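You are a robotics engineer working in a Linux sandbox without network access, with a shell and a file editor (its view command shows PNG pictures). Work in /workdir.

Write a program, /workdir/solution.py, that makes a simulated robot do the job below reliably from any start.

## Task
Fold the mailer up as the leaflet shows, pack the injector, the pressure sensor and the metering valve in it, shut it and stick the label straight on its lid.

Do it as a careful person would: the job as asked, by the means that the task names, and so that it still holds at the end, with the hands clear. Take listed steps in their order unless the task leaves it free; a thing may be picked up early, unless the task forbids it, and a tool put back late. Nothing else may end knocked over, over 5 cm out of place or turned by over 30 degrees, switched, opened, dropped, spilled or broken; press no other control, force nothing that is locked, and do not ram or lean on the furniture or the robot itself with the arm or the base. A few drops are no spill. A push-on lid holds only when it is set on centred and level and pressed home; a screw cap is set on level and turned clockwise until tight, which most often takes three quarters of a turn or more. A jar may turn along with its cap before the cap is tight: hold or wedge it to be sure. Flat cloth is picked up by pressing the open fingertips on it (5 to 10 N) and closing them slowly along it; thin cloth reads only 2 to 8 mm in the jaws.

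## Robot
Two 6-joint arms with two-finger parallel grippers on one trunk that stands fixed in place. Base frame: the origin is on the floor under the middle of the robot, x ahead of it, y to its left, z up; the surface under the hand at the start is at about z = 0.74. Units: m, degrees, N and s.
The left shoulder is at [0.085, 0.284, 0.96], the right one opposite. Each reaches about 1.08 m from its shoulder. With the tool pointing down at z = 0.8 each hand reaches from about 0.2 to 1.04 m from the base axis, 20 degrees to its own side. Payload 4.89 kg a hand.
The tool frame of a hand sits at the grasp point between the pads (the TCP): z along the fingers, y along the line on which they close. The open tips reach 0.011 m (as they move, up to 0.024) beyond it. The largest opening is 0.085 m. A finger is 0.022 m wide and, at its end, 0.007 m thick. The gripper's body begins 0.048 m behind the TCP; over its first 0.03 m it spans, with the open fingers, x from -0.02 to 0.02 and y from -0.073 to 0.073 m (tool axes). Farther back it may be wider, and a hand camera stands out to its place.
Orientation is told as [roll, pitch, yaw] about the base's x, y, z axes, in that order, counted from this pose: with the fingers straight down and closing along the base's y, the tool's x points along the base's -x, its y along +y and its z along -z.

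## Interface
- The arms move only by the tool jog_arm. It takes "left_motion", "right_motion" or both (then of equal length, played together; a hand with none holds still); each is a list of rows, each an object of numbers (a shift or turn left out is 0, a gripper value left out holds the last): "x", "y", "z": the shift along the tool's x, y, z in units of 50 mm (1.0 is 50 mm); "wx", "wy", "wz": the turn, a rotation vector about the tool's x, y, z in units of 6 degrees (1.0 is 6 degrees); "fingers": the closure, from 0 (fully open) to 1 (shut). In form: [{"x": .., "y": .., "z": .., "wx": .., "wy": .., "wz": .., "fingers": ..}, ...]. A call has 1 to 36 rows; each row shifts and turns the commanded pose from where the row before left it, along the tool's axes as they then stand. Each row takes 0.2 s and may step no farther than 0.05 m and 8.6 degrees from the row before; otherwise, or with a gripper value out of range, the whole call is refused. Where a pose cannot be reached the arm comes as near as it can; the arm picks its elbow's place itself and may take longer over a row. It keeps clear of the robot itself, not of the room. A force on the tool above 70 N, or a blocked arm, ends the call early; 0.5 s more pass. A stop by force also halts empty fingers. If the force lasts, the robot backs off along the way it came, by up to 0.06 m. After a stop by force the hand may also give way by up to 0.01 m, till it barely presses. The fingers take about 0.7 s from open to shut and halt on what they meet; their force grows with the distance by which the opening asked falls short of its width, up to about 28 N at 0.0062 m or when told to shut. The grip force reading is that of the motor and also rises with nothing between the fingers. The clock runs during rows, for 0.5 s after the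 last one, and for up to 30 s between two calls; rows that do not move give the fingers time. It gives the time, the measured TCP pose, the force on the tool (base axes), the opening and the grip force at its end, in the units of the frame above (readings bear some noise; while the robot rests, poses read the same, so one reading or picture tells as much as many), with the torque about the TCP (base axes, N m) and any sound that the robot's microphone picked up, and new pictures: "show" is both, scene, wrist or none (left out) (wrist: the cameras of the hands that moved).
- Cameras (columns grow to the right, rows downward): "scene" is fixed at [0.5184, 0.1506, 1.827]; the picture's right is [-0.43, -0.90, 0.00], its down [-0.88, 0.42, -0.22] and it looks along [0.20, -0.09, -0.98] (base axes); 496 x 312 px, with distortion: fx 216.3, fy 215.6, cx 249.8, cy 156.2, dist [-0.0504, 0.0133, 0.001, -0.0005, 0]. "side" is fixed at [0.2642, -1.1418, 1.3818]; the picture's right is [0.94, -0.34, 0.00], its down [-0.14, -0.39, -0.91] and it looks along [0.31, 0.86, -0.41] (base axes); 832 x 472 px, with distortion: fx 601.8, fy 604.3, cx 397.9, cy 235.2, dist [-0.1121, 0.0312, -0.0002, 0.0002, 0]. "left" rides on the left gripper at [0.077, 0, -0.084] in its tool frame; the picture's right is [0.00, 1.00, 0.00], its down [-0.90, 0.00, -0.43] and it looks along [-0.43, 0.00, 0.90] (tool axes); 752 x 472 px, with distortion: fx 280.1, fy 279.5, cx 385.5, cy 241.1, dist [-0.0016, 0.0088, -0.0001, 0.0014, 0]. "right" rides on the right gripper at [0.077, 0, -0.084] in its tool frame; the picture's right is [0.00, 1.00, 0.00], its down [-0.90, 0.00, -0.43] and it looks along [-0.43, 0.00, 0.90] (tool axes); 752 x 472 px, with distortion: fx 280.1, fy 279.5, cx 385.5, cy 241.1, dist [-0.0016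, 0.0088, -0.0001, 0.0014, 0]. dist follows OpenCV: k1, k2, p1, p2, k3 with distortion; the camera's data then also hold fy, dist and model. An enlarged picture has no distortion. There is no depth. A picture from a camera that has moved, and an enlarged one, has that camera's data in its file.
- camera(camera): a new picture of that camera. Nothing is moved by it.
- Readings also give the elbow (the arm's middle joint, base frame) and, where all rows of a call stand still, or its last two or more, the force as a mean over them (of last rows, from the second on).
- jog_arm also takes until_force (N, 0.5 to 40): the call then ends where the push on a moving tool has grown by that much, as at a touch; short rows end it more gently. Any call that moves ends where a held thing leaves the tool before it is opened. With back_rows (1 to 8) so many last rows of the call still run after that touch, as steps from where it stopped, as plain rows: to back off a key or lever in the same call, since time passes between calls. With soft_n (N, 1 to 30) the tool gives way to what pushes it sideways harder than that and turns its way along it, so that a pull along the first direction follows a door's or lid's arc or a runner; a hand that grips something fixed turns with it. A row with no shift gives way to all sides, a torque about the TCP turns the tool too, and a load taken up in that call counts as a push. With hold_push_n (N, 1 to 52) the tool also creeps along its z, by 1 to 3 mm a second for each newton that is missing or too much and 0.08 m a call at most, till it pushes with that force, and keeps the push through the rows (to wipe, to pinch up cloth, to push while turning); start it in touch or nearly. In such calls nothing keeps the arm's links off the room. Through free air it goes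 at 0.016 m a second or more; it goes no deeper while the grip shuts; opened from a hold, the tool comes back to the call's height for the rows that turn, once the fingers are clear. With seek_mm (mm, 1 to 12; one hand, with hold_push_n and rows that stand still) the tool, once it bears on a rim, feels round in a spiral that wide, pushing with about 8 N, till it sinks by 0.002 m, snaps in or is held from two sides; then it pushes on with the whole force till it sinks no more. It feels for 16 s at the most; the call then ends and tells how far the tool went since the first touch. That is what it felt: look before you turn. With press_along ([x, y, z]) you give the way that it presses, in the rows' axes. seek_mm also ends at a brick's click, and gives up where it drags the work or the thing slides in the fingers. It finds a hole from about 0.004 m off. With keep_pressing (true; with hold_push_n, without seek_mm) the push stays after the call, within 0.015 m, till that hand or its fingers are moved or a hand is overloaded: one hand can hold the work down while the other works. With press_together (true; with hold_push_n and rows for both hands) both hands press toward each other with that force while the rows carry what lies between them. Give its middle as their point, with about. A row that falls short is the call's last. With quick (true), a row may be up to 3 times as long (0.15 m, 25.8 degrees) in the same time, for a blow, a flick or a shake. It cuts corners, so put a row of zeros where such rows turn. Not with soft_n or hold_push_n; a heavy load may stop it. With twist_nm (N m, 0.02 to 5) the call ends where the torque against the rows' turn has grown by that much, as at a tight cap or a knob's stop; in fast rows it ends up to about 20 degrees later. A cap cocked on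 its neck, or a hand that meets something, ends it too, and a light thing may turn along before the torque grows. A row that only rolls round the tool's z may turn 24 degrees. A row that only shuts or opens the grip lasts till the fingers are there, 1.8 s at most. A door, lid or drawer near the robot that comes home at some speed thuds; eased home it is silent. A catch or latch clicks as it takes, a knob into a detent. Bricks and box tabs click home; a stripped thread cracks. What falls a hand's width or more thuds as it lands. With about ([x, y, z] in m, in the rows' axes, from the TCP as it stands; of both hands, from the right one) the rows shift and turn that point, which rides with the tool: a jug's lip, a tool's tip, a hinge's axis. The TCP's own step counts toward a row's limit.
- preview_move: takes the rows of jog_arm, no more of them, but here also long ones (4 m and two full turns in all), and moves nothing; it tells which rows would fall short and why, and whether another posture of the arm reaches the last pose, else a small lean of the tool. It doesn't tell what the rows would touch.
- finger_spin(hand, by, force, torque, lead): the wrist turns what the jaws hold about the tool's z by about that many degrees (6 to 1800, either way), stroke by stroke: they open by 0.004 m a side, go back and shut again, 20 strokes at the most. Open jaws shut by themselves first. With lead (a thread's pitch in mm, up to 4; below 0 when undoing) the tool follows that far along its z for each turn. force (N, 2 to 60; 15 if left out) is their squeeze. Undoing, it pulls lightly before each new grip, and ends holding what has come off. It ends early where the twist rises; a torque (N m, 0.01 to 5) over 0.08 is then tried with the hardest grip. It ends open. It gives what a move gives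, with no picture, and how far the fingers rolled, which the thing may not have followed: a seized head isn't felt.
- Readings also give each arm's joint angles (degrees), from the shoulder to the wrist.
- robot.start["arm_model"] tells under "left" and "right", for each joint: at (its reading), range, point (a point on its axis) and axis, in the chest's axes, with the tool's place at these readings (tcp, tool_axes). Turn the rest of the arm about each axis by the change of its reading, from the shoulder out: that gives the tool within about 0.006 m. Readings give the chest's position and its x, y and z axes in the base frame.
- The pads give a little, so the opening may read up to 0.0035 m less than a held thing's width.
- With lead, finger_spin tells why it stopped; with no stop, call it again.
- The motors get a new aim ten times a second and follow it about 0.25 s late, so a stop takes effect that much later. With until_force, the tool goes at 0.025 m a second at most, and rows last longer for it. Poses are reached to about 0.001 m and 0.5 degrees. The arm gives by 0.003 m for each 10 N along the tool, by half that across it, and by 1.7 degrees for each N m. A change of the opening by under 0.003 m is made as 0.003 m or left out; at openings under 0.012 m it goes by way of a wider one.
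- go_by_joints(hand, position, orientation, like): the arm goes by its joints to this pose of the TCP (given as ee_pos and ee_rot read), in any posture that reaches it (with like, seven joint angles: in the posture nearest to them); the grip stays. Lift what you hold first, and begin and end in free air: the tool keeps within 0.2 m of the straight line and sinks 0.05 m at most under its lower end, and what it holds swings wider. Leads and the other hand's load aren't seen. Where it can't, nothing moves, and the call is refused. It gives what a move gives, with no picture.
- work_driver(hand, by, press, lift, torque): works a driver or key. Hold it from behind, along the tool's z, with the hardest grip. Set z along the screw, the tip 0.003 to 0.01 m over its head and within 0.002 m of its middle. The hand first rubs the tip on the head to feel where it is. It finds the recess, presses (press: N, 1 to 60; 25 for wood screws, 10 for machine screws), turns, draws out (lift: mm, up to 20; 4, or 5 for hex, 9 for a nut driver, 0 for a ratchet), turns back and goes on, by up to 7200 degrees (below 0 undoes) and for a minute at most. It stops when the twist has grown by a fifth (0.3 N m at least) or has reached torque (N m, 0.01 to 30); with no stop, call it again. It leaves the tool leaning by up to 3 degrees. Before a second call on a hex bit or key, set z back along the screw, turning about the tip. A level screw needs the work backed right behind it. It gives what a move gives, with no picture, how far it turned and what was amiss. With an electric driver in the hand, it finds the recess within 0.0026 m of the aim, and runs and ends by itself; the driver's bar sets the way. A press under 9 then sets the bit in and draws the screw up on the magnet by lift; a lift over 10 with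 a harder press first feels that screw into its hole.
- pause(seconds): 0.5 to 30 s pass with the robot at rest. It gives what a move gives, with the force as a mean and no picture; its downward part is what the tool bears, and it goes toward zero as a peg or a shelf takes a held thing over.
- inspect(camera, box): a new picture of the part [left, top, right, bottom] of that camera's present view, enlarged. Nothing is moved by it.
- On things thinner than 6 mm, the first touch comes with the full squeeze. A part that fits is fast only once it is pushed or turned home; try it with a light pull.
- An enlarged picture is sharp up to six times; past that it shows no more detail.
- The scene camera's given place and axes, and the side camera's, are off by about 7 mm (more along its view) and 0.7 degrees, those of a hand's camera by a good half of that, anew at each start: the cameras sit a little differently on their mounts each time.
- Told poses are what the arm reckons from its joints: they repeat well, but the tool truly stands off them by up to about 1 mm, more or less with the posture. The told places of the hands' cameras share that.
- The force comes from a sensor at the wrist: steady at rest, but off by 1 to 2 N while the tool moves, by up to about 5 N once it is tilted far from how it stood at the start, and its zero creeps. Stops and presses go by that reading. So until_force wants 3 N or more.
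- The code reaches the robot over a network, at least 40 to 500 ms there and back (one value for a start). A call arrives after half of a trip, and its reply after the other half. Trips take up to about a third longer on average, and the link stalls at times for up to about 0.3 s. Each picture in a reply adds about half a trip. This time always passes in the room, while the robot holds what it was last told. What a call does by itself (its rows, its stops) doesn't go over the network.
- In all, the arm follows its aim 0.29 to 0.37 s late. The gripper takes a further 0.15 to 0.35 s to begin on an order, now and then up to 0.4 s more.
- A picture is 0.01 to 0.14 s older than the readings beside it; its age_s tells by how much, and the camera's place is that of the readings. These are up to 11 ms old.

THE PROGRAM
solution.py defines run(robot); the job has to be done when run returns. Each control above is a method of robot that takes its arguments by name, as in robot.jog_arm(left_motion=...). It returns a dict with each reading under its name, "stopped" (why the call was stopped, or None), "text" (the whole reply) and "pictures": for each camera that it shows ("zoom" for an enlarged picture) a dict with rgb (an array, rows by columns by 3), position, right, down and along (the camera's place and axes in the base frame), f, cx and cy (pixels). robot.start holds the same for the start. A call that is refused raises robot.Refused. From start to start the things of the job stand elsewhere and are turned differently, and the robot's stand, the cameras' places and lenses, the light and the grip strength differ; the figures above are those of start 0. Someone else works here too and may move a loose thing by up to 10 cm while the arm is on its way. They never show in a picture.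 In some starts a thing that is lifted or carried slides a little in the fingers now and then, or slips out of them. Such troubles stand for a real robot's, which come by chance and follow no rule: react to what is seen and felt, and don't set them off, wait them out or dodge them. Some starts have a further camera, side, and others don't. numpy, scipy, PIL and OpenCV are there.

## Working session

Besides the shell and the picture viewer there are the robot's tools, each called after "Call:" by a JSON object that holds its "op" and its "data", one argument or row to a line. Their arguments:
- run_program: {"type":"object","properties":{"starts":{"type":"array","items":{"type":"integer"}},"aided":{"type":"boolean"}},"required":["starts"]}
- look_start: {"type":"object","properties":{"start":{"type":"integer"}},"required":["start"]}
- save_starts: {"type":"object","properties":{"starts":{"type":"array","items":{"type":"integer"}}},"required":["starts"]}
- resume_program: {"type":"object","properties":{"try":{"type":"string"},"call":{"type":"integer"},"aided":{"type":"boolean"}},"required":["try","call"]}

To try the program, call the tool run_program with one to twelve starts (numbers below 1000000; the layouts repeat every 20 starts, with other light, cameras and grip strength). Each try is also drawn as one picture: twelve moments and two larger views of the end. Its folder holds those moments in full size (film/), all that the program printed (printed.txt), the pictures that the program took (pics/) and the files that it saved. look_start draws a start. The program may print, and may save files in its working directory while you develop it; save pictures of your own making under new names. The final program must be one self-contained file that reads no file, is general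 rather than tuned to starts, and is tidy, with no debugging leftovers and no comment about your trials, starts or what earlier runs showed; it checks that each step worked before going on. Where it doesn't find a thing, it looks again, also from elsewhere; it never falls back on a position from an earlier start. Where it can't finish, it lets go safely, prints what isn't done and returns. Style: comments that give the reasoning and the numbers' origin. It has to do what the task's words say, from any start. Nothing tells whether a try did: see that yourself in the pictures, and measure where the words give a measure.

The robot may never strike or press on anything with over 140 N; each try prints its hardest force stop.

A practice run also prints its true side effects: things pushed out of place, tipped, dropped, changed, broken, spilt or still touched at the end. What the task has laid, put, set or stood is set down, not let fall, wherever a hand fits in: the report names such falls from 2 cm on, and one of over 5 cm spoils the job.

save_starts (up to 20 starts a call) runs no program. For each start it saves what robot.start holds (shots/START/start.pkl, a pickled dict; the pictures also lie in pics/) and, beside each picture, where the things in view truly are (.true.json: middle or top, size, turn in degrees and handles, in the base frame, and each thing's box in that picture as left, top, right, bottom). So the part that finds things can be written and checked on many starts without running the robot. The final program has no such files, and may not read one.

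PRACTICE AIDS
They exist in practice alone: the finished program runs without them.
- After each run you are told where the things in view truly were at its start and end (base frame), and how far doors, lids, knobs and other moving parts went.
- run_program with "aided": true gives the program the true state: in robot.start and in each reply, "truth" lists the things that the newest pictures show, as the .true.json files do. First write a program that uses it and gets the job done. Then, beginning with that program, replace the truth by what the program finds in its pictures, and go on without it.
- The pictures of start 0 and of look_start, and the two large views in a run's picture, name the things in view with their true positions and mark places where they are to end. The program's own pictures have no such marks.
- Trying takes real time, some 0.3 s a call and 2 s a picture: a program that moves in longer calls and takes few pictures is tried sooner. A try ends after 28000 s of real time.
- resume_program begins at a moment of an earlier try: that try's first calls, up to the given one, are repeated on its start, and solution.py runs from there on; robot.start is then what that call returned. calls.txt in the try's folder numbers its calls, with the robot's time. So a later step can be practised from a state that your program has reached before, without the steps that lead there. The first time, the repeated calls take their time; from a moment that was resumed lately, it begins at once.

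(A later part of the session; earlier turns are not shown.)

Call:
{"op": "run_program", "data": {
  "starts": [16,18,23,24,26,29],
  "aided": true
}}

```text
start 16: the program ran to its end; ended at 639 s after 320 calls; force stops 0; side effects: none; picture: runs/061_start16/film.png
truly, at the start (base frame, m): mailer middle [0.71, -0.089, 0.741], turned -109.0 degrees; injector middle [0.671, 0.235, 0.75], turned -82.0 degrees; mailer inside top [0.713, -0.09, 0.743], turned -109.0 degrees; pressure sensor middle [0.904, 0.253, 0.752], turned -110.0 degrees; metering valve middle [0.882, 0.156, 0.751], turned 82.0 degrees; label middle [0.854, -0.363, 0.816], turned -118.0 degrees; mailer right inner wall middle [0.649, -0.268, 0.741], turned to 0.0 degrees (shut 90.0, open 0.0); mailer right wall top middle [0.658, -0.24, 0.741], turned to 0.0 degrees (shut 90.0, open 0.0); mailer right outer wall middle [0.668, -0.212, 0.741], turned to -0.0 degrees (shut 90.0, open 0.0); mailer right front ear middle [0.601, -0.18, 0.741], turned to -0.0 degrees (shut 90.0, open 0.0); mailer right back ear middle [0.741, -0.227, 0.741], turned to 0.0 degrees (shut 90.0, open 0.0); mailer right lid wing middle [0.816, -0.242, 0.741], turned to 0.0 degrees (shut 90.0, open 0.0); mailer front wall middle [0.638, -0.065, 0.741], turned to 0.0 degrees (shut 90.0, open 0.0); mailer left front ear middle [0.678, 0.05, 0.741], turned to -0.0 degrees (shut 90.0, open 0.0); mailer back wall middle [0.781, -0.113, 0.741], turned to -0.0 degrees (shut 90.0, open 0.0); mailer left inner wall middle [0.77, 0.09, 0.741], turned to 0.0 degrees (shut 90.0, open 0.0)
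truly, at the end (base frame, m): mailer middle [0.658, -0.054, 0.741], turned -91.0 degrees; injector middle [0.641, -0.046, 0.753], turned 89.0 degrees; mailer inside top [0.662, -0.054, 0.743], turned -91.0 degrees; pressure sensor middle [0.677, -0.003, 0.755], turned 87.0 degrees; metering valve middle [0.679, -0.104, 0.754], turned 88.0 degrees; label middle [0.657, -0.073, 0.794], turned -90.0 degrees; mailer lid middle [0.658, -0.054, 0.792], turned to 91.5 degrees (shut 90.0, open 0.0); mailer right wall top middle [0.656, -0.154, 0.794], turned to 93.6 degrees (shut 90.0, open 0.0); mailer back wall middle [0.706, -0.055, 0.768], turned to 91.3 degrees (shut 90.0, open 0.0); mailer right lid wing middle [0.657, -0.146, 0.773], turned to 90.9 degrees (shut 90.0, open 0.0); mailer left wall top middle [0.659, 0.046, 0.794], turned to 92.9 degrees (shut 90.0, open 0.0); mailer right back ear middle [0.683, -0.155, 0.766], turned to 89.4 degrees (shut 90.0, open 0.0); mailer right inner wall middle [0.656, -0.151, 0.768], turned to 85.6 degrees (shut 90.0, open 0.0); mailer tuck flap middle [0.611, -0.053, 0.767], turned to 88.0 degrees (shut 90.0, open 0.0); mailer front wall middle [0.608, -0.053, 0.768], turned to 89.2 degrees (shut 90.0, open 0.0); mailer right outer wall middle [0.656, -0.158, 0.768], turned to 89.5 degrees (shut 90.0, open 0.0)
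truly, parts that move: mailer right inner wall turns from 90 (shut) to 0 (open) degrees: 0 at the start, 0 to 109.5 on the way, 85.6 at the end; mailer right wall top turns from 90 (shut) to 0 (open) degrees: 0 at the start, -0.1 to 94.4 on the way, 93.6 at the end; mailer right outer wall turns from 90 (shut) to 0 (open) degrees: -0 at the start, -0 to 102.1 on the way, 89.5 at the end; mailer right front ear turns from 90 (shut) to 0 (open) degrees: -0 at the start, -8.9 to 172 on the way, 89.4 at the end; mailer right back ear turns from 90 (shut) to 0 (open) degrees: 0 at the start, -1 to 172 on the way, 89.4 at the end; mailer right lid wing turns from 90 (shut) to 0 (open) degrees: 0 at the start, 0 to 172 on the way, 90.9 at the end; mailer front wall turns from 90 (shut) to 0 (open) degrees: 0 at the start, -0.1 to 139.8 on the way, 89.2 at the end; mailer left front ear turns from 90 (shut) to 0 (open) degrees: -0 at the start, -8.9 to 172 on the way, 89.4 at the end
Done.

start 18: the program ran to its end; ended at 652 s after 329 calls; force stops 0; side effects: none; picture: runs/061_start18/film.png
truly, at the start (base frame, m): mailer middle [0.79, -0.121, 0.742], turned -58.0 degrees; injector middle [0.702, 0.322, 0.75], turned -112.0 degrees; mailer inside top [0.794, -0.119, 0.743], turned -58.0 degrees; pressure sensor middle [0.792, 0.31, 0.752], turned -119.0 degrees; metering valve middle [0.888, 0.253, 0.751], turned -120.0 degrees; label middle [0.792, -0.368, 0.816], turned -105.0 degrees; mailer front wall middle [0.727, -0.161, 0.741], turned to 0.0 degrees (shut 90.0, open 0.0); mailer right front ear middle [0.792, -0.263, 0.741], turned to 0.0 degrees (shut 90.0, open 0.0); mailer left front ear middle [0.664, -0.057, 0.742],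 turned to -0.0 degrees (shut 90.0, open 0.0); mailer right outer wall middle [0.859, -0.231, 0.742], turned to 0.0 degrees (shut 90.0, open 0.0); label feeder middle [0.843, -0.381, 0.777], turned -105.0 degrees; mailer left inner wall middle [0.69, 0.039, 0.741], turned to 0.0 degrees (shut 90.0, open 0.0); mailer right wall top middle [0.875, -0.256, 0.742], turned to -0.0 degrees (shut 90.0, open 0.0); mailer left outer wall middle [0.722, -0.011, 0.742], turned to -0.0 degrees (shut 90.0, open 0.0); mailer left wall top middle [0.706, 0.015, 0.742], turned to 0.0 degrees (shut 90.0, open 0.0); mailer right inner wall middle [0.89, -0.281, 0.742], turned to -0.0 degrees (shut 90.0, open 0.0)
truly, at the end (base frame, m): mailer middle [0.658, -0.058, 0.741], turned -89.0 degrees; injector middle [0.642, -0.055, 0.753], turned 92.0 degrees; mailer inside top [0.662, -0.058, 0.743], turned -89.0 degrees; pressure sensor middle [0.676, -0.002, 0.755], turned 88.0 degrees; metering valve middle [0.679, -0.106, 0.754], turned 88.0 degrees; label middle [0.658, -0.079, 0.794], turned -90.0 degrees; mailer lid middle [0.659, -0.058, 0.792], turned to 91.5 degrees (shut 90.0, open 0.0); mailer right wall top middle [0.66, -0.158, 0.794], turned to 93.8 degrees (shut 90.0, open 0.0); mailer back wall middle [0.707, -0.057, 0.768], turned to 91.3 degrees (shut 90.0, open 0.0); mailer right lid wing middle [0.661, -0.15, 0.773], turned to 90.4 degrees (shut 90.0, open 0.0); mailer left wall top middle [0.657, 0.042, 0.794], turned to 92.8 degrees (shut 90.0, open 0.0); mailer right inner wall middle [0.66, -0.154, 0.768], turned to 85.4 degrees (shut 90.0, open 0.0); mailer right back ear middle [0.687, -0.158, 0.766], turned to 89.4 degrees (shut 90.0, open 0.0); mailer right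 outer wall middle [0.66, -0.161, 0.768], turned to 89.5 degrees (shut 90.0, open 0.0); mailer tuck flap middle [0.612, -0.059, 0.767], turned to 88.0 degrees (shut 90.0, open 0.0); mailer front wall middle [0.609, -0.059, 0.768], turned to 89.2 degrees (shut 90.0, open 0.0)
truly, parts that move: mailer front wall turns from 90 (shut) to 0 (open) degrees: 0 at the start, -0.1 to 139.4 on the way, 89.2 at the end; mailer right front ear turns from 90 (shut) to 0 (open) degrees: 0 at the start, -8.2 to 172 on the way, 89.4 at the end; mailer left front ear turns from 90 (shut) to 0 (open) degrees: -0 at the start, -8.2 to 172 on the way, 89.4 at the end; mailer right outer wall turns from 90 (shut) to 0 (open) degrees: 0 at the start, 0 to 102.4 on the way, 89.5 at the end; mailer left inner wall turns from 90 (shut) to 0 (open) degrees: 0 at the start, 0 to 109.2 on the way, 86.4 at the end; mailer right wall top turns from 90 (shut) to 0 (open) degrees: -0 at the start, -0.1 to 94.6 on the way, 93.8 at the end; mailer left outer wall turns from 90 (shut) to 0 (open) degrees: -0 at the start, -0 to 102.8 on the way, 89.5 at the end; mailer left wall top turns from 90 (shut) to 0 (open) degrees: 0 at the start, -0.2 to 94.8 on the way, 92.8 at the end
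Done.

start 23: the program ran to its end; ended at 583 s after 316 calls; force stops 0; side effects: none; picture: runs/061_start23/film.png
truly, at the start (base frame, m): mailer middle [0.639, -0.01, 0.741], turned -90.0 degrees; injector middle [0.6, 0.29, 0.75], turned -108.0 degrees; mailer inside top [0.643, -0.01, 0.743], turned -90.0 degrees; pressure sensor middle [0.748, 0.36, 0.752], turned -87.0 degrees; metering valve middle [0.754, 0.174, 0.751], turned 171.0 degrees; label middle [0.682, -0.4, 0.816], turned -100.0 degrees; mailer right inner wall middle [0.64, -0.199, 0.741], turned to 0.0 degrees (shut 90.0, open 0.0); mailer right wall top middle [0.639, -0.17, 0.741], turned to 0.0 degrees (shut 90.0, open 0.0); mailer right outer wall middle [0.639, -0.14, 0.741], turned to -0.0 degrees (shut 90.0, open 0.0); mailer right front ear middle [0.565, -0.132, 0.741], turned to -0.0 degrees (shut 90.0, open 0.0); mailer right back ear middle [0.713, -0.131, 0.741], turned to 0.0 degrees (shut 90.0, open 0.0); mailer right lid wing middle [0.789, -0.121, 0.741], turned to 0.0 degrees (shut 90.0, open 0.0); label feeder middle [0.734, -0.409, 0.777], turned -100.0 degrees; mailer left inner wall middle [0.638, 0.178, 0.741], turned to 0.0 degrees (shut 90.0, open 0.0); mailer front wall middle [0.563, -0.011, 0.741], turned to 0.0 degrees (shut 90.0, open 0.0); mailer back wall middle [0.714, -0.01, 0.741], turned to -0.0 degrees (shut 90.0, open 0.0)
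truly, at the end (base frame, m): mailer middle [0.556, -0.05, 0.741], turned -90.0 degrees; injector middle [0.541, -0.046, 0.753], turned 91.0 degrees; mailer inside top [0.56, -0.05, 0.743], turned -90.0 degrees; pressure sensor middle [0.574, -0.002, 0.755], turned 90.0 degrees; metering valve middle [0.578, -0.094, 0.754], turned 85.0 degrees; label middle [0.556, -0.072, 0.794], turned -90.0 degrees; mailer lid middle [0.556, -0.05, 0.792], turned to 91.5 degrees (shut 90.0, open 0.0); mailer right wall top middle [0.557, -0.15, 0.794], turned to 93.6 degrees (shut 90.0, open 0.0); mailer back wall middle [0.604, -0.05, 0.768], turned to 91.3 degrees (shut 90.0, open 0.0); mailer right lid wing middle [0.557, -0.141, 0.773], turned to 93.8 degrees (shut 90.0, open 0.0); mailer left wall top middle [0.556, 0.05, 0.794], turned to 93.3 degrees (shut 90.0, open 0.0); mailer right inner wall middle [0.557, -0.147, 0.768], turned to 85.6 degrees (shut 90.0, open 0.0); mailer right back ear middle [0.584, -0.15, 0.766], turned to 89.4 degrees (shut 90.0, open 0.0); mailer right outer wall middle [0.557, -0.154, 0.768], turned to 89.5 degrees (shut 90.0, open 0.0); mailer tuck flap middle [0.51, -0.051, 0.767], turned to 88.0 degrees (shut 90.0, open 0.0); mailer front wall middle [0.507, -0.051, 0.768], turned to 89.2 degrees (shut 90.0, open 0.0)
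truly, parts that move: mailer right inner wall turns from 90 (shut) to 0 (open) degrees: 0 at the start, 0 to 109.6 on the way, 85.6 at the end; mailer right wall top turns from 90 (shut) to 0 (open) degrees: 0 at the start, -0.1 to 97.6 on the way, 93.6 at the end; mailer right outer wall turns from 90 (shut) to 0 (open) degrees: -0 at the start, -0 to 102.2 on the way, 89.5 at the end; mailer right front ear turns from 90 (shut) to 0 (open) degrees: -0 at the start, -11.1 to 172 on the way, 89.4 at the end; mailer right back ear turns from 90 (shut) to 0 (open) degrees: 0 at the start, -1 to 172 on the way, 89.4 at the end; mailer right lid wing turns from 90 (shut) to 0 (open) degrees: 0 at the start, 0 to 172 on the way, 93.8 at the end; mailer left inner wall turns from 90 (shut) to 0 (open) degrees: 0 at the start, 0 to 108.8 on the way, 85.9 at the end; mailer front wall turns from 90 (shut) to 0 (open) degrees: 0 at the start, -0.2 to 140.9 on the way, 89.2 at the end
Done.

start 24: the program ran to its end; ended at 609 s after 326 calls; force stops 0; side effects: none; picture: runs/061_start24/film.png
truly, at the start (base frame, m): mailer middle [0.727, -0.049, 0.741], turned 39.0 degrees; injector middle [0.609, 0.351, 0.75], turned -82.0 degrees; mailer inside top [0.724, -0.046, 0.743], turned 39.0 degrees; pressure sensor middle [0.71, 0.345, 0.752], turned -57.0 degrees; metering valve middle [0.763, 0.199, 0.751], turned -158.0 degrees; label middle [0.736, -0.366, 0.816], turned -80.0 degrees; mailer right lid wing middle [0.72, 0.137, 0.741], turned to 0.0 degrees (shut 90.0, open 0.0); mailer left front ear middle [0.679, -0.183, 0.741], turned to -0.0 degrees (shut 90.0, open 0.0); mailer left wall top middle [0.602, -0.149, 0.741], turned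 to -0.0 degrees (shut 90.0, open 0.0); mailer left inner wall middle [0.58, -0.168, 0.741], turned to 0.0 degrees (shut 90.0, open 0.0); mailer left outer wall middle [0.626, -0.131, 0.741], turned to -0.0 degrees (shut 90.0, open 0.0); mailer tuck flap middle [0.589, 0.122, 0.741], turned to -0.0 degrees (shut 90.0, open 0.0); mailer right back ear middle [0.775, 0.084, 0.741], turned to 0.0 degrees (shut 90.0, open 0.0); label feeder middle [0.788, -0.356, 0.777], turned -80.0 degrees; mailer left back ear middle [0.586, -0.067, 0.741], turned to 0.0 degrees (shut 90.0, open 0.0); mailer front wall middle [0.774, -0.108, 0.741], turned to 0.0 degrees (shut 90.0, open 0.0)
truly, at the end (base frame, m): mailer middle [0.559, -0.065, 0.741], turned -87.0 degrees; injector middle [0.543, -0.057, 0.753], turned 94.0 degrees; mailer inside top [0.563, -0.065, 0.743], turned -87.0 degrees; pressure sensor middle [0.573, -0.015, 0.755], turned 93.0 degrees; metering valve middle [0.582, -0.113, 0.754], turned 89.0 degrees; label middle [0.561, -0.085, 0.794], turned -87.0 degrees; mailer lid middle [0.559, -0.065, 0.792], turned to 91.5 degrees (shut 90.0, open 0.0); mailer right wall top middle [0.564, -0.165, 0.794], turned to 93.7 degrees (shut 90.0, open 0.0); mailer back wall middle [0.607, -0.062, 0.768], turned to 91.3 degrees (shut 90.0, open 0.0); mailer right lid wing middle [0.565, -0.156, 0.773], turned to 93.2 degrees (shut 90.0, open 0.0); mailer left wall top middle [0.554, 0.035, 0.794], turned to 93.3 degrees (shut 90.0, open 0.0); mailer right inner wall middle [0.564, -0.161, 0.768], turned to 85.5 degrees (shut 90.0, open 0.0); mailer right back ear middle [0.592, -0.163, 0.766], turned to 89.4 degrees (shut 90.0, open 0.0); mailer tuck flap middle [0.513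, -0.067, 0.767], turned to 88.0 degrees (shut 90.0, open 0.0); mailer front wall middle [0.51, -0.067, 0.768], turned to 89.2 degrees (shut 90.0, open 0.0); mailer right outer wall middle [0.564, -0.168, 0.768], turned to 89.5 degrees (shut 90.0, open 0.0)
truly, parts that move: mailer right lid wing turns from 90 (shut) to 0 (open) degrees: 0 at the start, 0 to 172 on the way, 93.2 at the end; mailer left front ear turns from 90 (shut) to 0 (open) degrees: -0 at the start, -8.9 to 172 on the way, 89.4 at the end; mailer left wall top turns from 90 (shut) to 0 (open) degrees: -0 at the start, -0.1 to 96.3 on the way, 93.3 at the end; mailer left inner wall turns from 90 (shut) to 0 (open) degrees: 0 at the start, 0 to 109.1 on the way, 85.9 at the end; mailer left outer wall turns from 90 (shut) to 0 (open) degrees: -0 at the start, -0 to 102.6 on the way, 89.5 at the end; mailer tuck flap turns from 90 (shut) to 0 (open) degrees: -0 at the start, -0 to 134.7 on the way, 88 at the end; mailer right back ear turns from 90 (shut) to 0 (open) degrees: 0 at the start, -0.9 to 172 on the way, 89.4 at the end; mailer left back ear turns from 90 (shut) to 0 (open) degrees: 0 at the start, -4.8 to 171.9 on the way, 89.4 at the end
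Done.

start 26: the program ran to its end; ended at 594 s after 301 calls; force stops 0; side effects: none; picture: runs/061_start26/film.png
truly, at the start (base frame, m): mailer middle [0.671, -0.01, 0.741], turned -87.0 degrees; injector middle [0.708, 0.342, 0.75], turned -89.0 degrees; mailer inside top [0.675, -0.01, 0.743], turned -87.0 degrees; pressure sensor middle [0.796, 0.236, 0.752], turned -102.0 degrees; metering valve middle [0.927, 0.211, 0.751], turned -131.0 degrees; label middle [0.841, -0.362, 0.816], turned -58.0 degrees; mailer right inner wall middle [0.679, -0.199, 0.741], turned to 0.0 degrees (shut 90.0, open 0.0); mailer right wall top middle [0.678, -0.17, 0.741], turned to 0.0 degrees (shut 90.0, open 0.0); mailer right front ear middle [0.602, -0.134, 0.741], turned to -0.0 degrees (shut 90.0, open 0.0); mailer right outer wall middle [0.677, -0.14, 0.741], turned to -0.0 degrees (shut 90.0, open 0.0); mailer right back ear middle [0.75, -0.127, 0.741], turned to 0.0 degrees (shut 90.0, open 0.0); mailer front wall middle [0.596, -0.013, 0.741], turned to -0.0 degrees (shut 90.0, open 0.0); mailer right lid wing middle [0.826, -0.114, 0.741], turned to 0.0 degrees (shut 90.0, open 0.0); mailer left inner wall middle [0.663, 0.179, 0.741], turned to 0.0 degrees (shut 90.0, open 0.0); mailer back wall middle [0.747, -0.007, 0.741], turned to -0.0 degrees (shut 90.0, open 0.0); mailer left wall top middle [0.664, 0.15, 0.741], turned to 0.0 degrees (shut 90.0, open 0.0)
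truly, at the end (base frame, m): mailer middle [0.661, -0.058, 0.741], turned -88.0 degrees; injector middle [0.646, -0.049, 0.753], turned 92.0 degrees; mailer inside top [0.665, -0.058, 0.743], turned -88.0 degrees; pressure sensor middle [0.68, -0.006, 0.755], turned 89.0 degrees; metering valve middle [0.684, -0.102, 0.754], turned 86.0 degrees; label middle [0.66, -0.077, 0.794], turned -88.0 degrees; mailer lid middle [0.662, -0.058, 0.792], turned to 91.5 degrees (shut 90.0, open 0.0); mailer right wall top middle [0.664, -0.158, 0.795], turned to 80.3 degrees (shut 90.0, open 0.0); mailer back wall middle [0.71, -0.056, 0.768], turned to 91.3 degrees (shut 90.0, open 0.0); mailer right lid wing middle [0.665, -0.149, 0.773], turned to 91.6 degrees (shut 90.0, open 0.0); mailer left wall top middle [0.659, 0.043, 0.794], turned to 93.2 degrees (shut 90.0, open 0.0); mailer right inner wall middle [0.664, -0.154, 0.77], turned to 98.8 degrees (shut 90.0, open 0.0); mailer right back ear middle [0.692, -0.157, 0.766], turned to 89.4 degrees (shut 90.0, open 0.0); mailer tuck flap middle [0.615, -0.059, 0.767], turned to 88.0 degrees (shut 90.0, open 0.0); mailer right outer wall middle [0.664, -0.161, 0.768], turned to 89.6 degrees (shut 90.0, open 0.0); mailer front wall middle [0.612, -0.059, 0.768], turned to 89.2 degrees (shut 90.0, open 0.0)
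truly, parts that move: mailer right inner wall turns from 90 (shut) to 0 (open) degrees: 0 at the start, 0 to 110 on the way, 98.8 at the end; mailer right wall top turns from 90 (shut) to 0 (open) degrees: 0 at the start, -0.1 to 81.6 on the way, 80.3 at the end; mailer right front ear turns from 90 (shut) to 0 (open) degrees: -0 at the start, -8.7 to 171.9 on the way, 89.4 at the end; mailer right outer wall turns from 90 (shut) to 0 (open) degrees: -0 at the start, -0 to 102.1 on the way, 89.6 at the end; mailer right back ear turns from 90 (shut) to 0 (open) degrees: 0 at the start, -1.1 to 172 on the way, 89.4 at the end; mailer front wall turns from 90 (shut) to 0 (open) degrees: -0 at the start, -0.1 to 139.8 on the way, 89.2 at the end; mailer right lid wing turns from 90 (shut) to 0 (open) degrees: 0 at the start, 0 to 172 on the way, 91.6 at the end; mailer left inner wall turns from 90 (shut) to 0 (open) degrees: 0 at the start, 0 to 109.1 on the way, 86 at the end
Done.

start 29: the program ran to its end; ended at 683 s after 361 calls; force stops 0; side effects: none; picture: runs/061_start29/film.png
truly, at the start (base frame, m): mailer middle [0.644, 0.035, 0.741], turned -118.0 degrees; injector middle [0.598, 0.285, 0.75], turned -75.0 degrees; mailer inside top [0.647, 0.034, 0.743], turned -118.0 degrees; pressure sensor middle [0.676, 0.292, 0.752], turned -73.0 degrees; metering valve middle [0.779, 0.284, 0.751], turned -69.0 degrees; label middle [0.628, -0.345, 0.816], turned -52.0 degrees; label feeder middle [0.67, -0.312, 0.777], turned -52.0 degrees; mailer right back ear middle [0.653, -0.106, 0.741], turned to 0.0 degrees (shut 90.0, open 0.0); mailer right lid wing middle [0.725, -0.132, 0.741], turned to 0.0 degrees (shut 90.0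, open 0.0); mailer right inner wall middle [0.556, -0.132, 0.741], turned to 0.0 degrees (shut 90.0, open 0.0); mailer right wall top middle [0.57, -0.106, 0.741], turned to 0.0 degrees (shut 90.0, open 0.0); mailer right outer wall middle [0.584, -0.08, 0.741], turned to -0.0 degrees (shut 90.0, open 0.0); mailer right front ear middle [0.522, -0.038, 0.741], turned to -0.0 degrees (shut 90.0, open 0.0); mailer back wall middle [0.711, 0.0, 0.741], turned to -0.0 degrees (shut 90.0, open 0.0); mailer lid middle [0.776, -0.034, 0.741], turned to -0.0 degrees (shut 90.0, open 0.0); mailer tuck flap middle [0.839, -0.066, 0.741], turned to -0.0 degrees (shut 90.0, open 0.0)
truly, at the end (base frame, m): mailer middle [0.559, 0.084, 0.741], turned -90.0 degrees; injector middle [0.545, 0.09, 0.753], turned 91.0 degrees; mailer inside top [0.563, 0.084, 0.743], turned -90.0 degrees; pressure sensor middle [0.578, 0.131, 0.755], turned 90.0 degrees; metering valve middle [0.58, 0.033, 0.754], turned 87.0 degrees; label middle [0.558, 0.064, 0.794], turned -91.0 degrees; mailer lid middle [0.56, 0.084, 0.792], turned to 91.5 degrees (shut 90.0, open 0.0); mailer right wall top middle [0.559, -0.016, 0.794], turned to 93.4 degrees (shut 90.0, open 0.0); mailer back wall middle [0.608, 0.084, 0.768], turned to 91.3 degrees (shut 90.0, open 0.0); mailer right lid wing middle [0.56, -0.007, 0.773], turned to 91.8 degrees (shut 90.0, open 0.0); mailer right inner wall middle [0.559, -0.012, 0.768], turned to 85.8 degrees (shut 90.0, open 0.0); mailer left wall top middle [0.56, 0.184, 0.794], turned to 92.6 degrees (shut 90.0, open 0.0); mailer right back ear middle [0.586, -0.016, 0.766], turned to 89.4 degrees (shut 90.0, open 0.0); mailer right outer wall middle [0.559, -0.019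, 0.768], turned to 89.5 degrees (shut 90.0, open 0.0); mailer tuck flap middle [0.513, 0.084, 0.767], turned to 88.0 degrees (shut 90.0, open 0.0); mailer front wall middle [0.51, 0.084, 0.768], turned to 89.2 degrees (shut 90.0, open 0.0)
truly, parts that move: mailer right back ear turns from 90 (shut) to 0 (open) degrees: 0 at the start, -0.9 to 171.9 on the way, 89.4 at the end; mailer right lid wing turns from 90 (shut) to 0 (open) degrees: 0 at the start, 0 to 172 on the way, 91.8 at the end; mailer right inner wall turns from 90 (shut) to 0 (open) degrees: 0 at the start, 0 to 108 on the way, 85.8 at the end; mailer right wall top turns from 90 (shut) to 0 (open) degrees: 0 at the start, -0.1 to 98 on the way, 93.4 at the end; mailer right outer wall turns from 90 (shut) to 0 (open) degrees: -0 at the start, -0 to 102.6 on the way, 89.5 at the end; mailer right front ear turns from 90 (shut) to 0 (open) degrees: -0 at the start, -9.5 to 172 on the way, 89.4 at the end; mailer back wall turns from 90 (shut) to 0 (open) degrees: -0 at the start, -0.2 to 137.6 on the way, 91.3 at the end; mailer lid turns from 90 (shut) to 0 (open) degrees: -0 at the start, -64.4 to 91.5 on the way, 91.5 at the end
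Done.
```

```bash
cd /workdir; cp solution.py v/sol_061.py; for r in 061_start26 060_start16 061_start23; do echo $r; awk '/=== step 8 /{p=1} /=== step 9 /{p=0} p' runs/$r/log.txt | grep -E '^[0-9]+ (brace\+1[0-9]|roll_over|latch|roll_in)|# try|BUMP' | sed -E 's/ (l[a-z][a-z]|r[bf]e|row)=-?[0-9]+//g; s/ t[0-9]+ / /; s/\(.*t0\)//; s/g[0-9]+//g' | cut -c1-135 | tail -13; done
```

```text
061_start26
128 roll_over+14 l[1,1,6]e2 R[0,1,2]e1 @65.8,1.5,41.3 riw=69 rwt=63  
129 roll_in+13 L[0,2,34]e3 r[0,-1,2]e1 riw=68 rwt=64  
130 latch+8 l[0,3,34]e3 R[0,1,-1]e1 @73.0,5.4,14.6 riw=86 rwt=77  
131 latch+12 l[0,2,34]e3 R[0,3,0]e1 @78.7,6.0,16.7 riw=95 rwt=76  
132 latch+12 l[-1,1,34]e3 R[0,0,0]e1 @86.1,5.8,17.7 riw=110 rwt=70  
133 latch+12 l[-1,1,34]e3 R[-2,6,0]e2 @86.3,5.6,17.6 riw=110 rwt=70  
134 latch+12 l[-1,0,34]e3 R[0,12,0]e4 @87.0,5.8,17.4 riw=110 rwt=70  
135 latch+17 L[1,0,14]e2 r[0,5,1]e2 @-99.7,6.3,34.3 riw=110 rwt=71  
136 latch+19 l[1,-2,14]e1 R[-1,4,3]e2 @91.3,5.8,6.9 riw=109 rwt=72  
137 latch+21 l[0,-1,14]e1 R[0,-2,0]e1 @83.8,6.1,5.9 riw=108 rwt=71  
138 latch+22 l[0,-1,14]e1 R[0,-1,0]e1 @77.8,6.7,69.1 riw=108 rwt=71  
139 latch+24 l[1,0,14]e1 R[-14,-4,38]e17 @98.0,0.5,56.7 riw=98 rwt=82  ['heard: click']
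140 latch+25 l[0,1,14]e1 R[-1,-1,0]e1 @130.4,-24.7,129.0 bw=88 fw=82 rwt=81  
060_start16
145 roll_over+13 l[1,-1,7]e3 R[-1,-1,2]e1 @57.1,1.5,64.2 riw=12 rwt=70  
146 roll_over+14 l[1,-1,6]e3 R[0,3,2]e2 @65.1,1.1,41.7 riw=44 rwt=86  
147 roll_in+12 L[-1,1,33]e3 r[1,3,2]e2 riw=41 rwt=88  
148 latch+8 l[0,1,33]e3 R[2,7,0]e2 @71.0,5.0,14.5 riw=72 rwt=91  
149 latch+12 l[0,1,33]e3 R[2,8,-2]e3 @76.8,4.4,16.5 riw=93 rwt=77  
150 latch+12 l[0,1,33]e3 R[1,8,-2]e3 @83.7,4.5,17.2 riw=109 rwt=71  
151 latch+12 l[0,0,33]e4 R[1,13,-2]e5 @84.1,4.2,17.4 riw=109 rwt=71  
152 latch+17 L[2,-2,13]e3 r[0,6,0]e2 @-99.3,8.0,34.6 riw=108 rwt=72  
153 latch+19 l[1,-2,14]e3 R[0,6,3]e3 @88.8,5.1,8.5 riw=103 rwt=77  
154 latch+21 l[1,-1,14]e3 R[0,-1,0]e2 @81.3,4.7,8.2 riw=101 rwt=78  
155 latch+22 l[1,-1,13]e3 R[0,0,0]e2 @75.2,4.6,71.0 riw=101 rwt=78  
156 latch+24 l[1,-1,14]e3 R[-13,0,34]e17 @97.6,-1.2,55.8 riw=89 rwt=90  ['heard: click']
157 latch+25 l[-1,0,14]e3 R[0,0,1]e2 @130.2,-27.3,130.3 bw=88 fw=84 rwt=90  
061_start23
141 latch+8 l[-1,2,33]e4 R[0,8,0]e3 @70.4,4.5,14.9 riw=62 rwt=98  
142 latch+12 l[0,-2,32]e5 R[1,16,-1]e5 @74.1,4.9,17.7 riw=64 rwt=97  
143 latch+12 l[1,-8,33]e6 R[0,11,2]e4 @82.2,5.2,18.9 riw=84 rwt=82 (565 -49 -89 t1) 
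144 latch+12 l[-1,-6,34]e6 R[0,11,0]e4 @84.8,5.3,18.6 riw=95 rwt=76  
145 latch+12 l[-2,-3,35]e5 R[0,5,0]e2 @89.7,5.2,18.5 riw=108 rwt=70  
146 latch+12 l[-2,-4,36]e6 R[0,8,0]e3 @91.2,4.8,18.3 riw=110 rwt=70  
147 latch+12 l[0,-6,33]e6 R[-1,13,1]e4 @91.8,4.8,18.2 riw=110 rwt=70  
148 latch+17 L[2,-4,14]e4 r[0,9,1]e3 @-96.6,6.4,32.8 riw=109 rwt=71  
149 latch+19 l[-1,-3,14]e3 R[1,8,8]e4 @94.7,5.3,10.0 riw=102 rwt=79  
150 latch+21 l[-1,-1,14]e3 R[0,0,1]e1 @86.2,5.0,9.7 riw=100 rwt=79  
151 latch+22 l[1,0,14]e3 R[0,-1,0]e1 @81.6,4.9,70.5 riw=100 rwt=79  
152 latch+24 l[0,0,15]e3 R[-10,0,36]e16 @98.0,-0.4,55.2 riw=86 rwt=95  ['heard: click']
153 latch+25 l[-2,0,14]e3 R[1,-1,1]e1 @129.6,-25.8,129.8 bw=91 fw=92 rwt=94  
```

```bash
cd /workdir && wc -l f/*.py && cat f/a_core.py f/b_rig.py
```

```text
  110 f/a_core.py
  111 f/b_rig.py
   62 f/c_card.py
  318 f/d_eye.py
  192 f/e_job.py
  108 f/g_parts.py
  143 f/h_place.py
  268 f/i_fold.py
  234 f/j_lid.py
   68 f/z_run.py
 1614 total
"""Fold a roll-end mailer, pack three parts in it, shut it and label it.

Lengths are in mm and angles in degrees. Heights count from the table top. Places on the mailer
are (u, v, z): u to the right along its base, v toward its lid, both from the middle of the base.
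A side s is +1 for the right end and the right hand, -1 for the left.
"""
import itertools
import math
import re

import cv2
import numpy as np
from scipy.spatial import KDTree
from scipy.spatial.transform import Rotation

TABLE_TOP = np.array([0.0, 0.0, 0.74])    # m, in the base frame; given with the task
HAND = {1: 'right', -1: 'left'}
UP = np.array([0.0, 0.0, 1.0])
DOWN = np.diag([-1.0, 1.0, -1.0])         # tool axes with the fingers straight down
OPEN = 85                                 # the gripper's largest opening
PAD_HALF_WIDTH, PAD_THICKNESS = 11.0, 6.7
CAMERA_ON_TOOL = np.array([77.0, 0.0, -84.0])
CAMERA_TILT = 25.5                        # between a hand camera's view and the fingers


class GiveUp(Exception):
    """A step that the rest of the job rests on could not be done."""


# ---------------------------------------------------------------- geometry

def V(*a):
    return np.array(a, float)


def sind(a):
    return math.sin(math.radians(a))


def cosd(a):
    return math.cos(math.radians(a))


def wrap(a, period=360):
    return (a + period / 2) % period - period / 2


def unit(a):
    return a / np.linalg.norm(a)


def turned(rotvec):
    return cv2.Rodrigues(np.radians(np.asarray(rotvec, float)))[0]


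def rot(axis, angle):
    return turned(np.eye(3)['xyz'.index(axis)] * angle)


def tool(toward=0, lean=0, spin=0):
    """Tool axes in a frame. The wrist leans toward 0: right, 90: back, -90: front. With no spin
    the fingers close along u and the camera is at the front."""
    return turned(V(-sind(toward), cosd(toward), 0) * lean) @ rot('z', 90 + spin) @ DOWN


def sided(s, toward=0, lean=0, spin=0):
    """As tool() for the right side, and its mirror image for the left."""
    return tool(toward if s > 0 else 180 - toward, lean, s * spin)


def tip_reach(gap):
    """How far the fingertips stand beyond the TCP. They swing on 57.5 mm links, from 11 mm when
    open to 24 mm when shut."""
    return math.sqrt(57.5 ** 2 - (gap / 2 - 5.7) ** 2) - 33.5


class Frame:
    """A level frame at a thing, in which hand poses are laid out."""

    def __init__(self, x, y, yaw, z=0.0):
        self.origin, self.yaw, self.axes = V(x, y, z), yaw, rot('z', yaw)

    def world(self, p):
        return self.origin + np.asarray(p, float) @ self.axes.T

    def local(self, p):
        return (np.asarray(p, float) - self.origin) @ self.axes

    def at(self, p, axes, gap=0.0, on=None, finger=None):
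        """The waypoint (TCP, tool axes, opening) that puts the middle of the fingertips at p.
        on: the normal of a surface through p, on which the tips' nearest edge is to rest instead.
        finger: a direction that picks the one finger whose tip is meant."""
        p = np.asarray(p, float)
        if on is not None:
            half = PAD_THICKNESS + gap / 2 if finger is None else PAD_THICKNESS / 2
            p = p + on * (PAD_HALF_WIDTH * abs(on @ axes[:, 0]) + half * abs(on @ axes[:, 1]))
        if finger is not None:
            p = p - axes[:, 1] * np.sign(axes[:, 1] @ finger) * (gap + PAD_THICKNESS) / 2
        return self.world(p - axes[:, 2] * tip_reach(gap)), self.axes @ axes, gap


def viewpoint(eye, target, yaw=0):
    """The waypoint that puts a hand's camera at eye and shows the target 14 degrees above the
    picture's middle, where the open fingers don't hide it."""
    sight, right = unit(target - eye), rot('z', yaw) @ V(0, 1, 0)
    right = unit(right - sight * (right @ sight))
    along = turned(right * (CAMERA_TILT - 14)) @ sight
    axes = np.column_stack([np.cross(right, along), right, along])
    return eye - axes @ CAMERA_ON_TOOL, axes, OPEN


# ---------------------------------------------------------------- the arms

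class Bump(Exception):
    """A hand was stopped by something in its way."""


class Rig:
    """Moves the hands through waypoints (TCP, tool axes, opening). What a waypoint leaves out or
    gives as None stays as it was, so () is a fifth of a second at rest."""

    def __init__(self, robot):
        self.robot, self.reply = robot, robot.start
        self.aim = {s: self.pose(s) for s in HAND}
        self.clicks = 0

    def pose(self, s):
        roll, pitch, yaw = self.reply[HAND[s] + '_ee_rot']
        return ((V(*self.reply[HAND[s] + '_ee_pos']) - TABLE_TOP) * 1000,
                rot('z', yaw) @ rot('y', pitch) @ rot('x', roll) @ DOWN)

    def force(self, s):
        return V(*self.reply[HAND[s] + '_contact_force'])

    def gap(self, s):
        return self.reply[HAND[s] + '_finger_gap'] * 1000

    def tip(self, s):
        p, axes = self.pose(s)
        return p + axes[:, 2] * tip_reach(min(max(self.gap(s), 0), OPEN))

    def sync(self, s):
        """Takes the measured pose for the commanded one, which stops and presses change."""
        self.aim[s] = self.pose(s)

    def subdivide(self, paths, step, turn):
        """The same paths in steps short enough for a row, as many for one hand as for the other."""
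        fine, now = {s: [] for s in paths}, dict(self.aim)
        for i in range(max(map(len, paths.values()))):
            legs, count = {}, 1
            for s, path in paths.items():
                p, axes, gap = (*(path[i] if i < len(path) else ()), None, None, None)[:3]
                p0, axes0 = now[s]
                now[s] = (p0 if p is None else p, axes0 if axes is None else axes)
                shift, swing = now[s][0] - p0, Rotation.from_matrix(axes0.T @ now[s][1]).as_rotvec(degrees=True)
                count = max(count, math.ceil(max(np.linalg.norm(shift) / step, np.linalg.norm(swing) / turn) - 1e-6))
                legs[s] = p0, axes0, shift, swing, gap
            for s, (p0, axes0, shift, swing, gap) in legs.items():
                fine[s] += [(p0 + shift * k, axes0 @ turned(swing * k), gap) for k in np.arange(1, count + 1) / count]
        return fine

    def rows(self, s, path):
        rows, (p0, axes0) = [], self.aim[s]
        for p, axes, gap in path:
            swing = Rotation.from_matrix(axes0.T @ axes).as_rotvec(degrees=True)
            rows.append(dict(zip(('x', 'y', 'z', 'wx', 'wy', 'wz'), np.r_[(p - p0) @ axes0 / 50, swing / 6].tolist())))
            if gap is not None:
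                rows[-1]['fingers'] = float(np.clip(1 - gap / OPEN, 0, 1))
            p0, axes0 = p, axes
        return rows

    def move(self, paths, step=40, turn=8, carrying=False, **options):
        """Plays a path for each side in paths. Returns None, 'touch' where until_force ended it,
        or 'lost' where the thing it was carrying left the fingers."""
        paths, restarts = self.subdivide(paths, step, turn), 0
        while any(paths.values()):
            motions = {HAND[s] + '_motion': self.rows(s, path[:36]) for s, path in paths.items()}
            self.reply = self.robot.jog_arm(**motions, **options)
            self.clicks += 'click' in self.reply['text']
            stopped = self.reply['stopped']
            DEV.reply(self, paths, options)  #dev
            if 'out of reach' in self.reply['text'] and not stopped:
                short = max(np.linalg.norm(self.pose(s)[0] - path[:36][-1][0]) for s, path in paths.items())
                stopped = 'out of reach' if short > 8 else None
            if not stopped:
                self.aim.update({s: path[:36][-1][:2] for s, path in paths.items()})
                paths = {s: path[36:] for s, path in paths.items()}
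                continue
            for s in HAND:
                self.sync(s)
            if 'as was asked' in stopped:
                return 'touch'
            if 'left the tool' not in stopped or restarts > 5:
                raise Bump(stopped)
            if carrying:
                return 'lost'
            # Card that slides out from between the fingers also counts as a loss, and is none.
            row = re.search(r'row (\d+)', stopped)
            done, restarts = int(row.group(1)) - 1 if row else 0, restarts + 1
            paths = self.subdivide({s: path[done:] or path[-1:] for s, path in paths.items()}, step, turn)
        return None

    def go(self, s, *path, **options):
        return self.move({s: list(path)}, **options)

    def press(self, s, force, *path, **options):
        """Pushes straight down with that force, along a path or on the spot till the hand is next moved."""
        down = (-UP @ self.aim[s][1]).tolist()
        if path:
            self.go(s, *path, hold_push_n=force, press_along=down, **options)
        else:
            self.go(s, *[()] * options.get('rows', 5), hold_push_n=force, press_along=down, keep_pressing=True)

    def lift_off(self, s, height=110, gap=None):
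        """Ends a press. The commanded pose is only known again once the hand is free."""
        self.sync(s)
        p = self.aim[s][0]
        self.go(s, (p + 45 * UP,), (), step=9)
        self.sync(s)
        self.go(s, (p + height * UP, None, gap))
```

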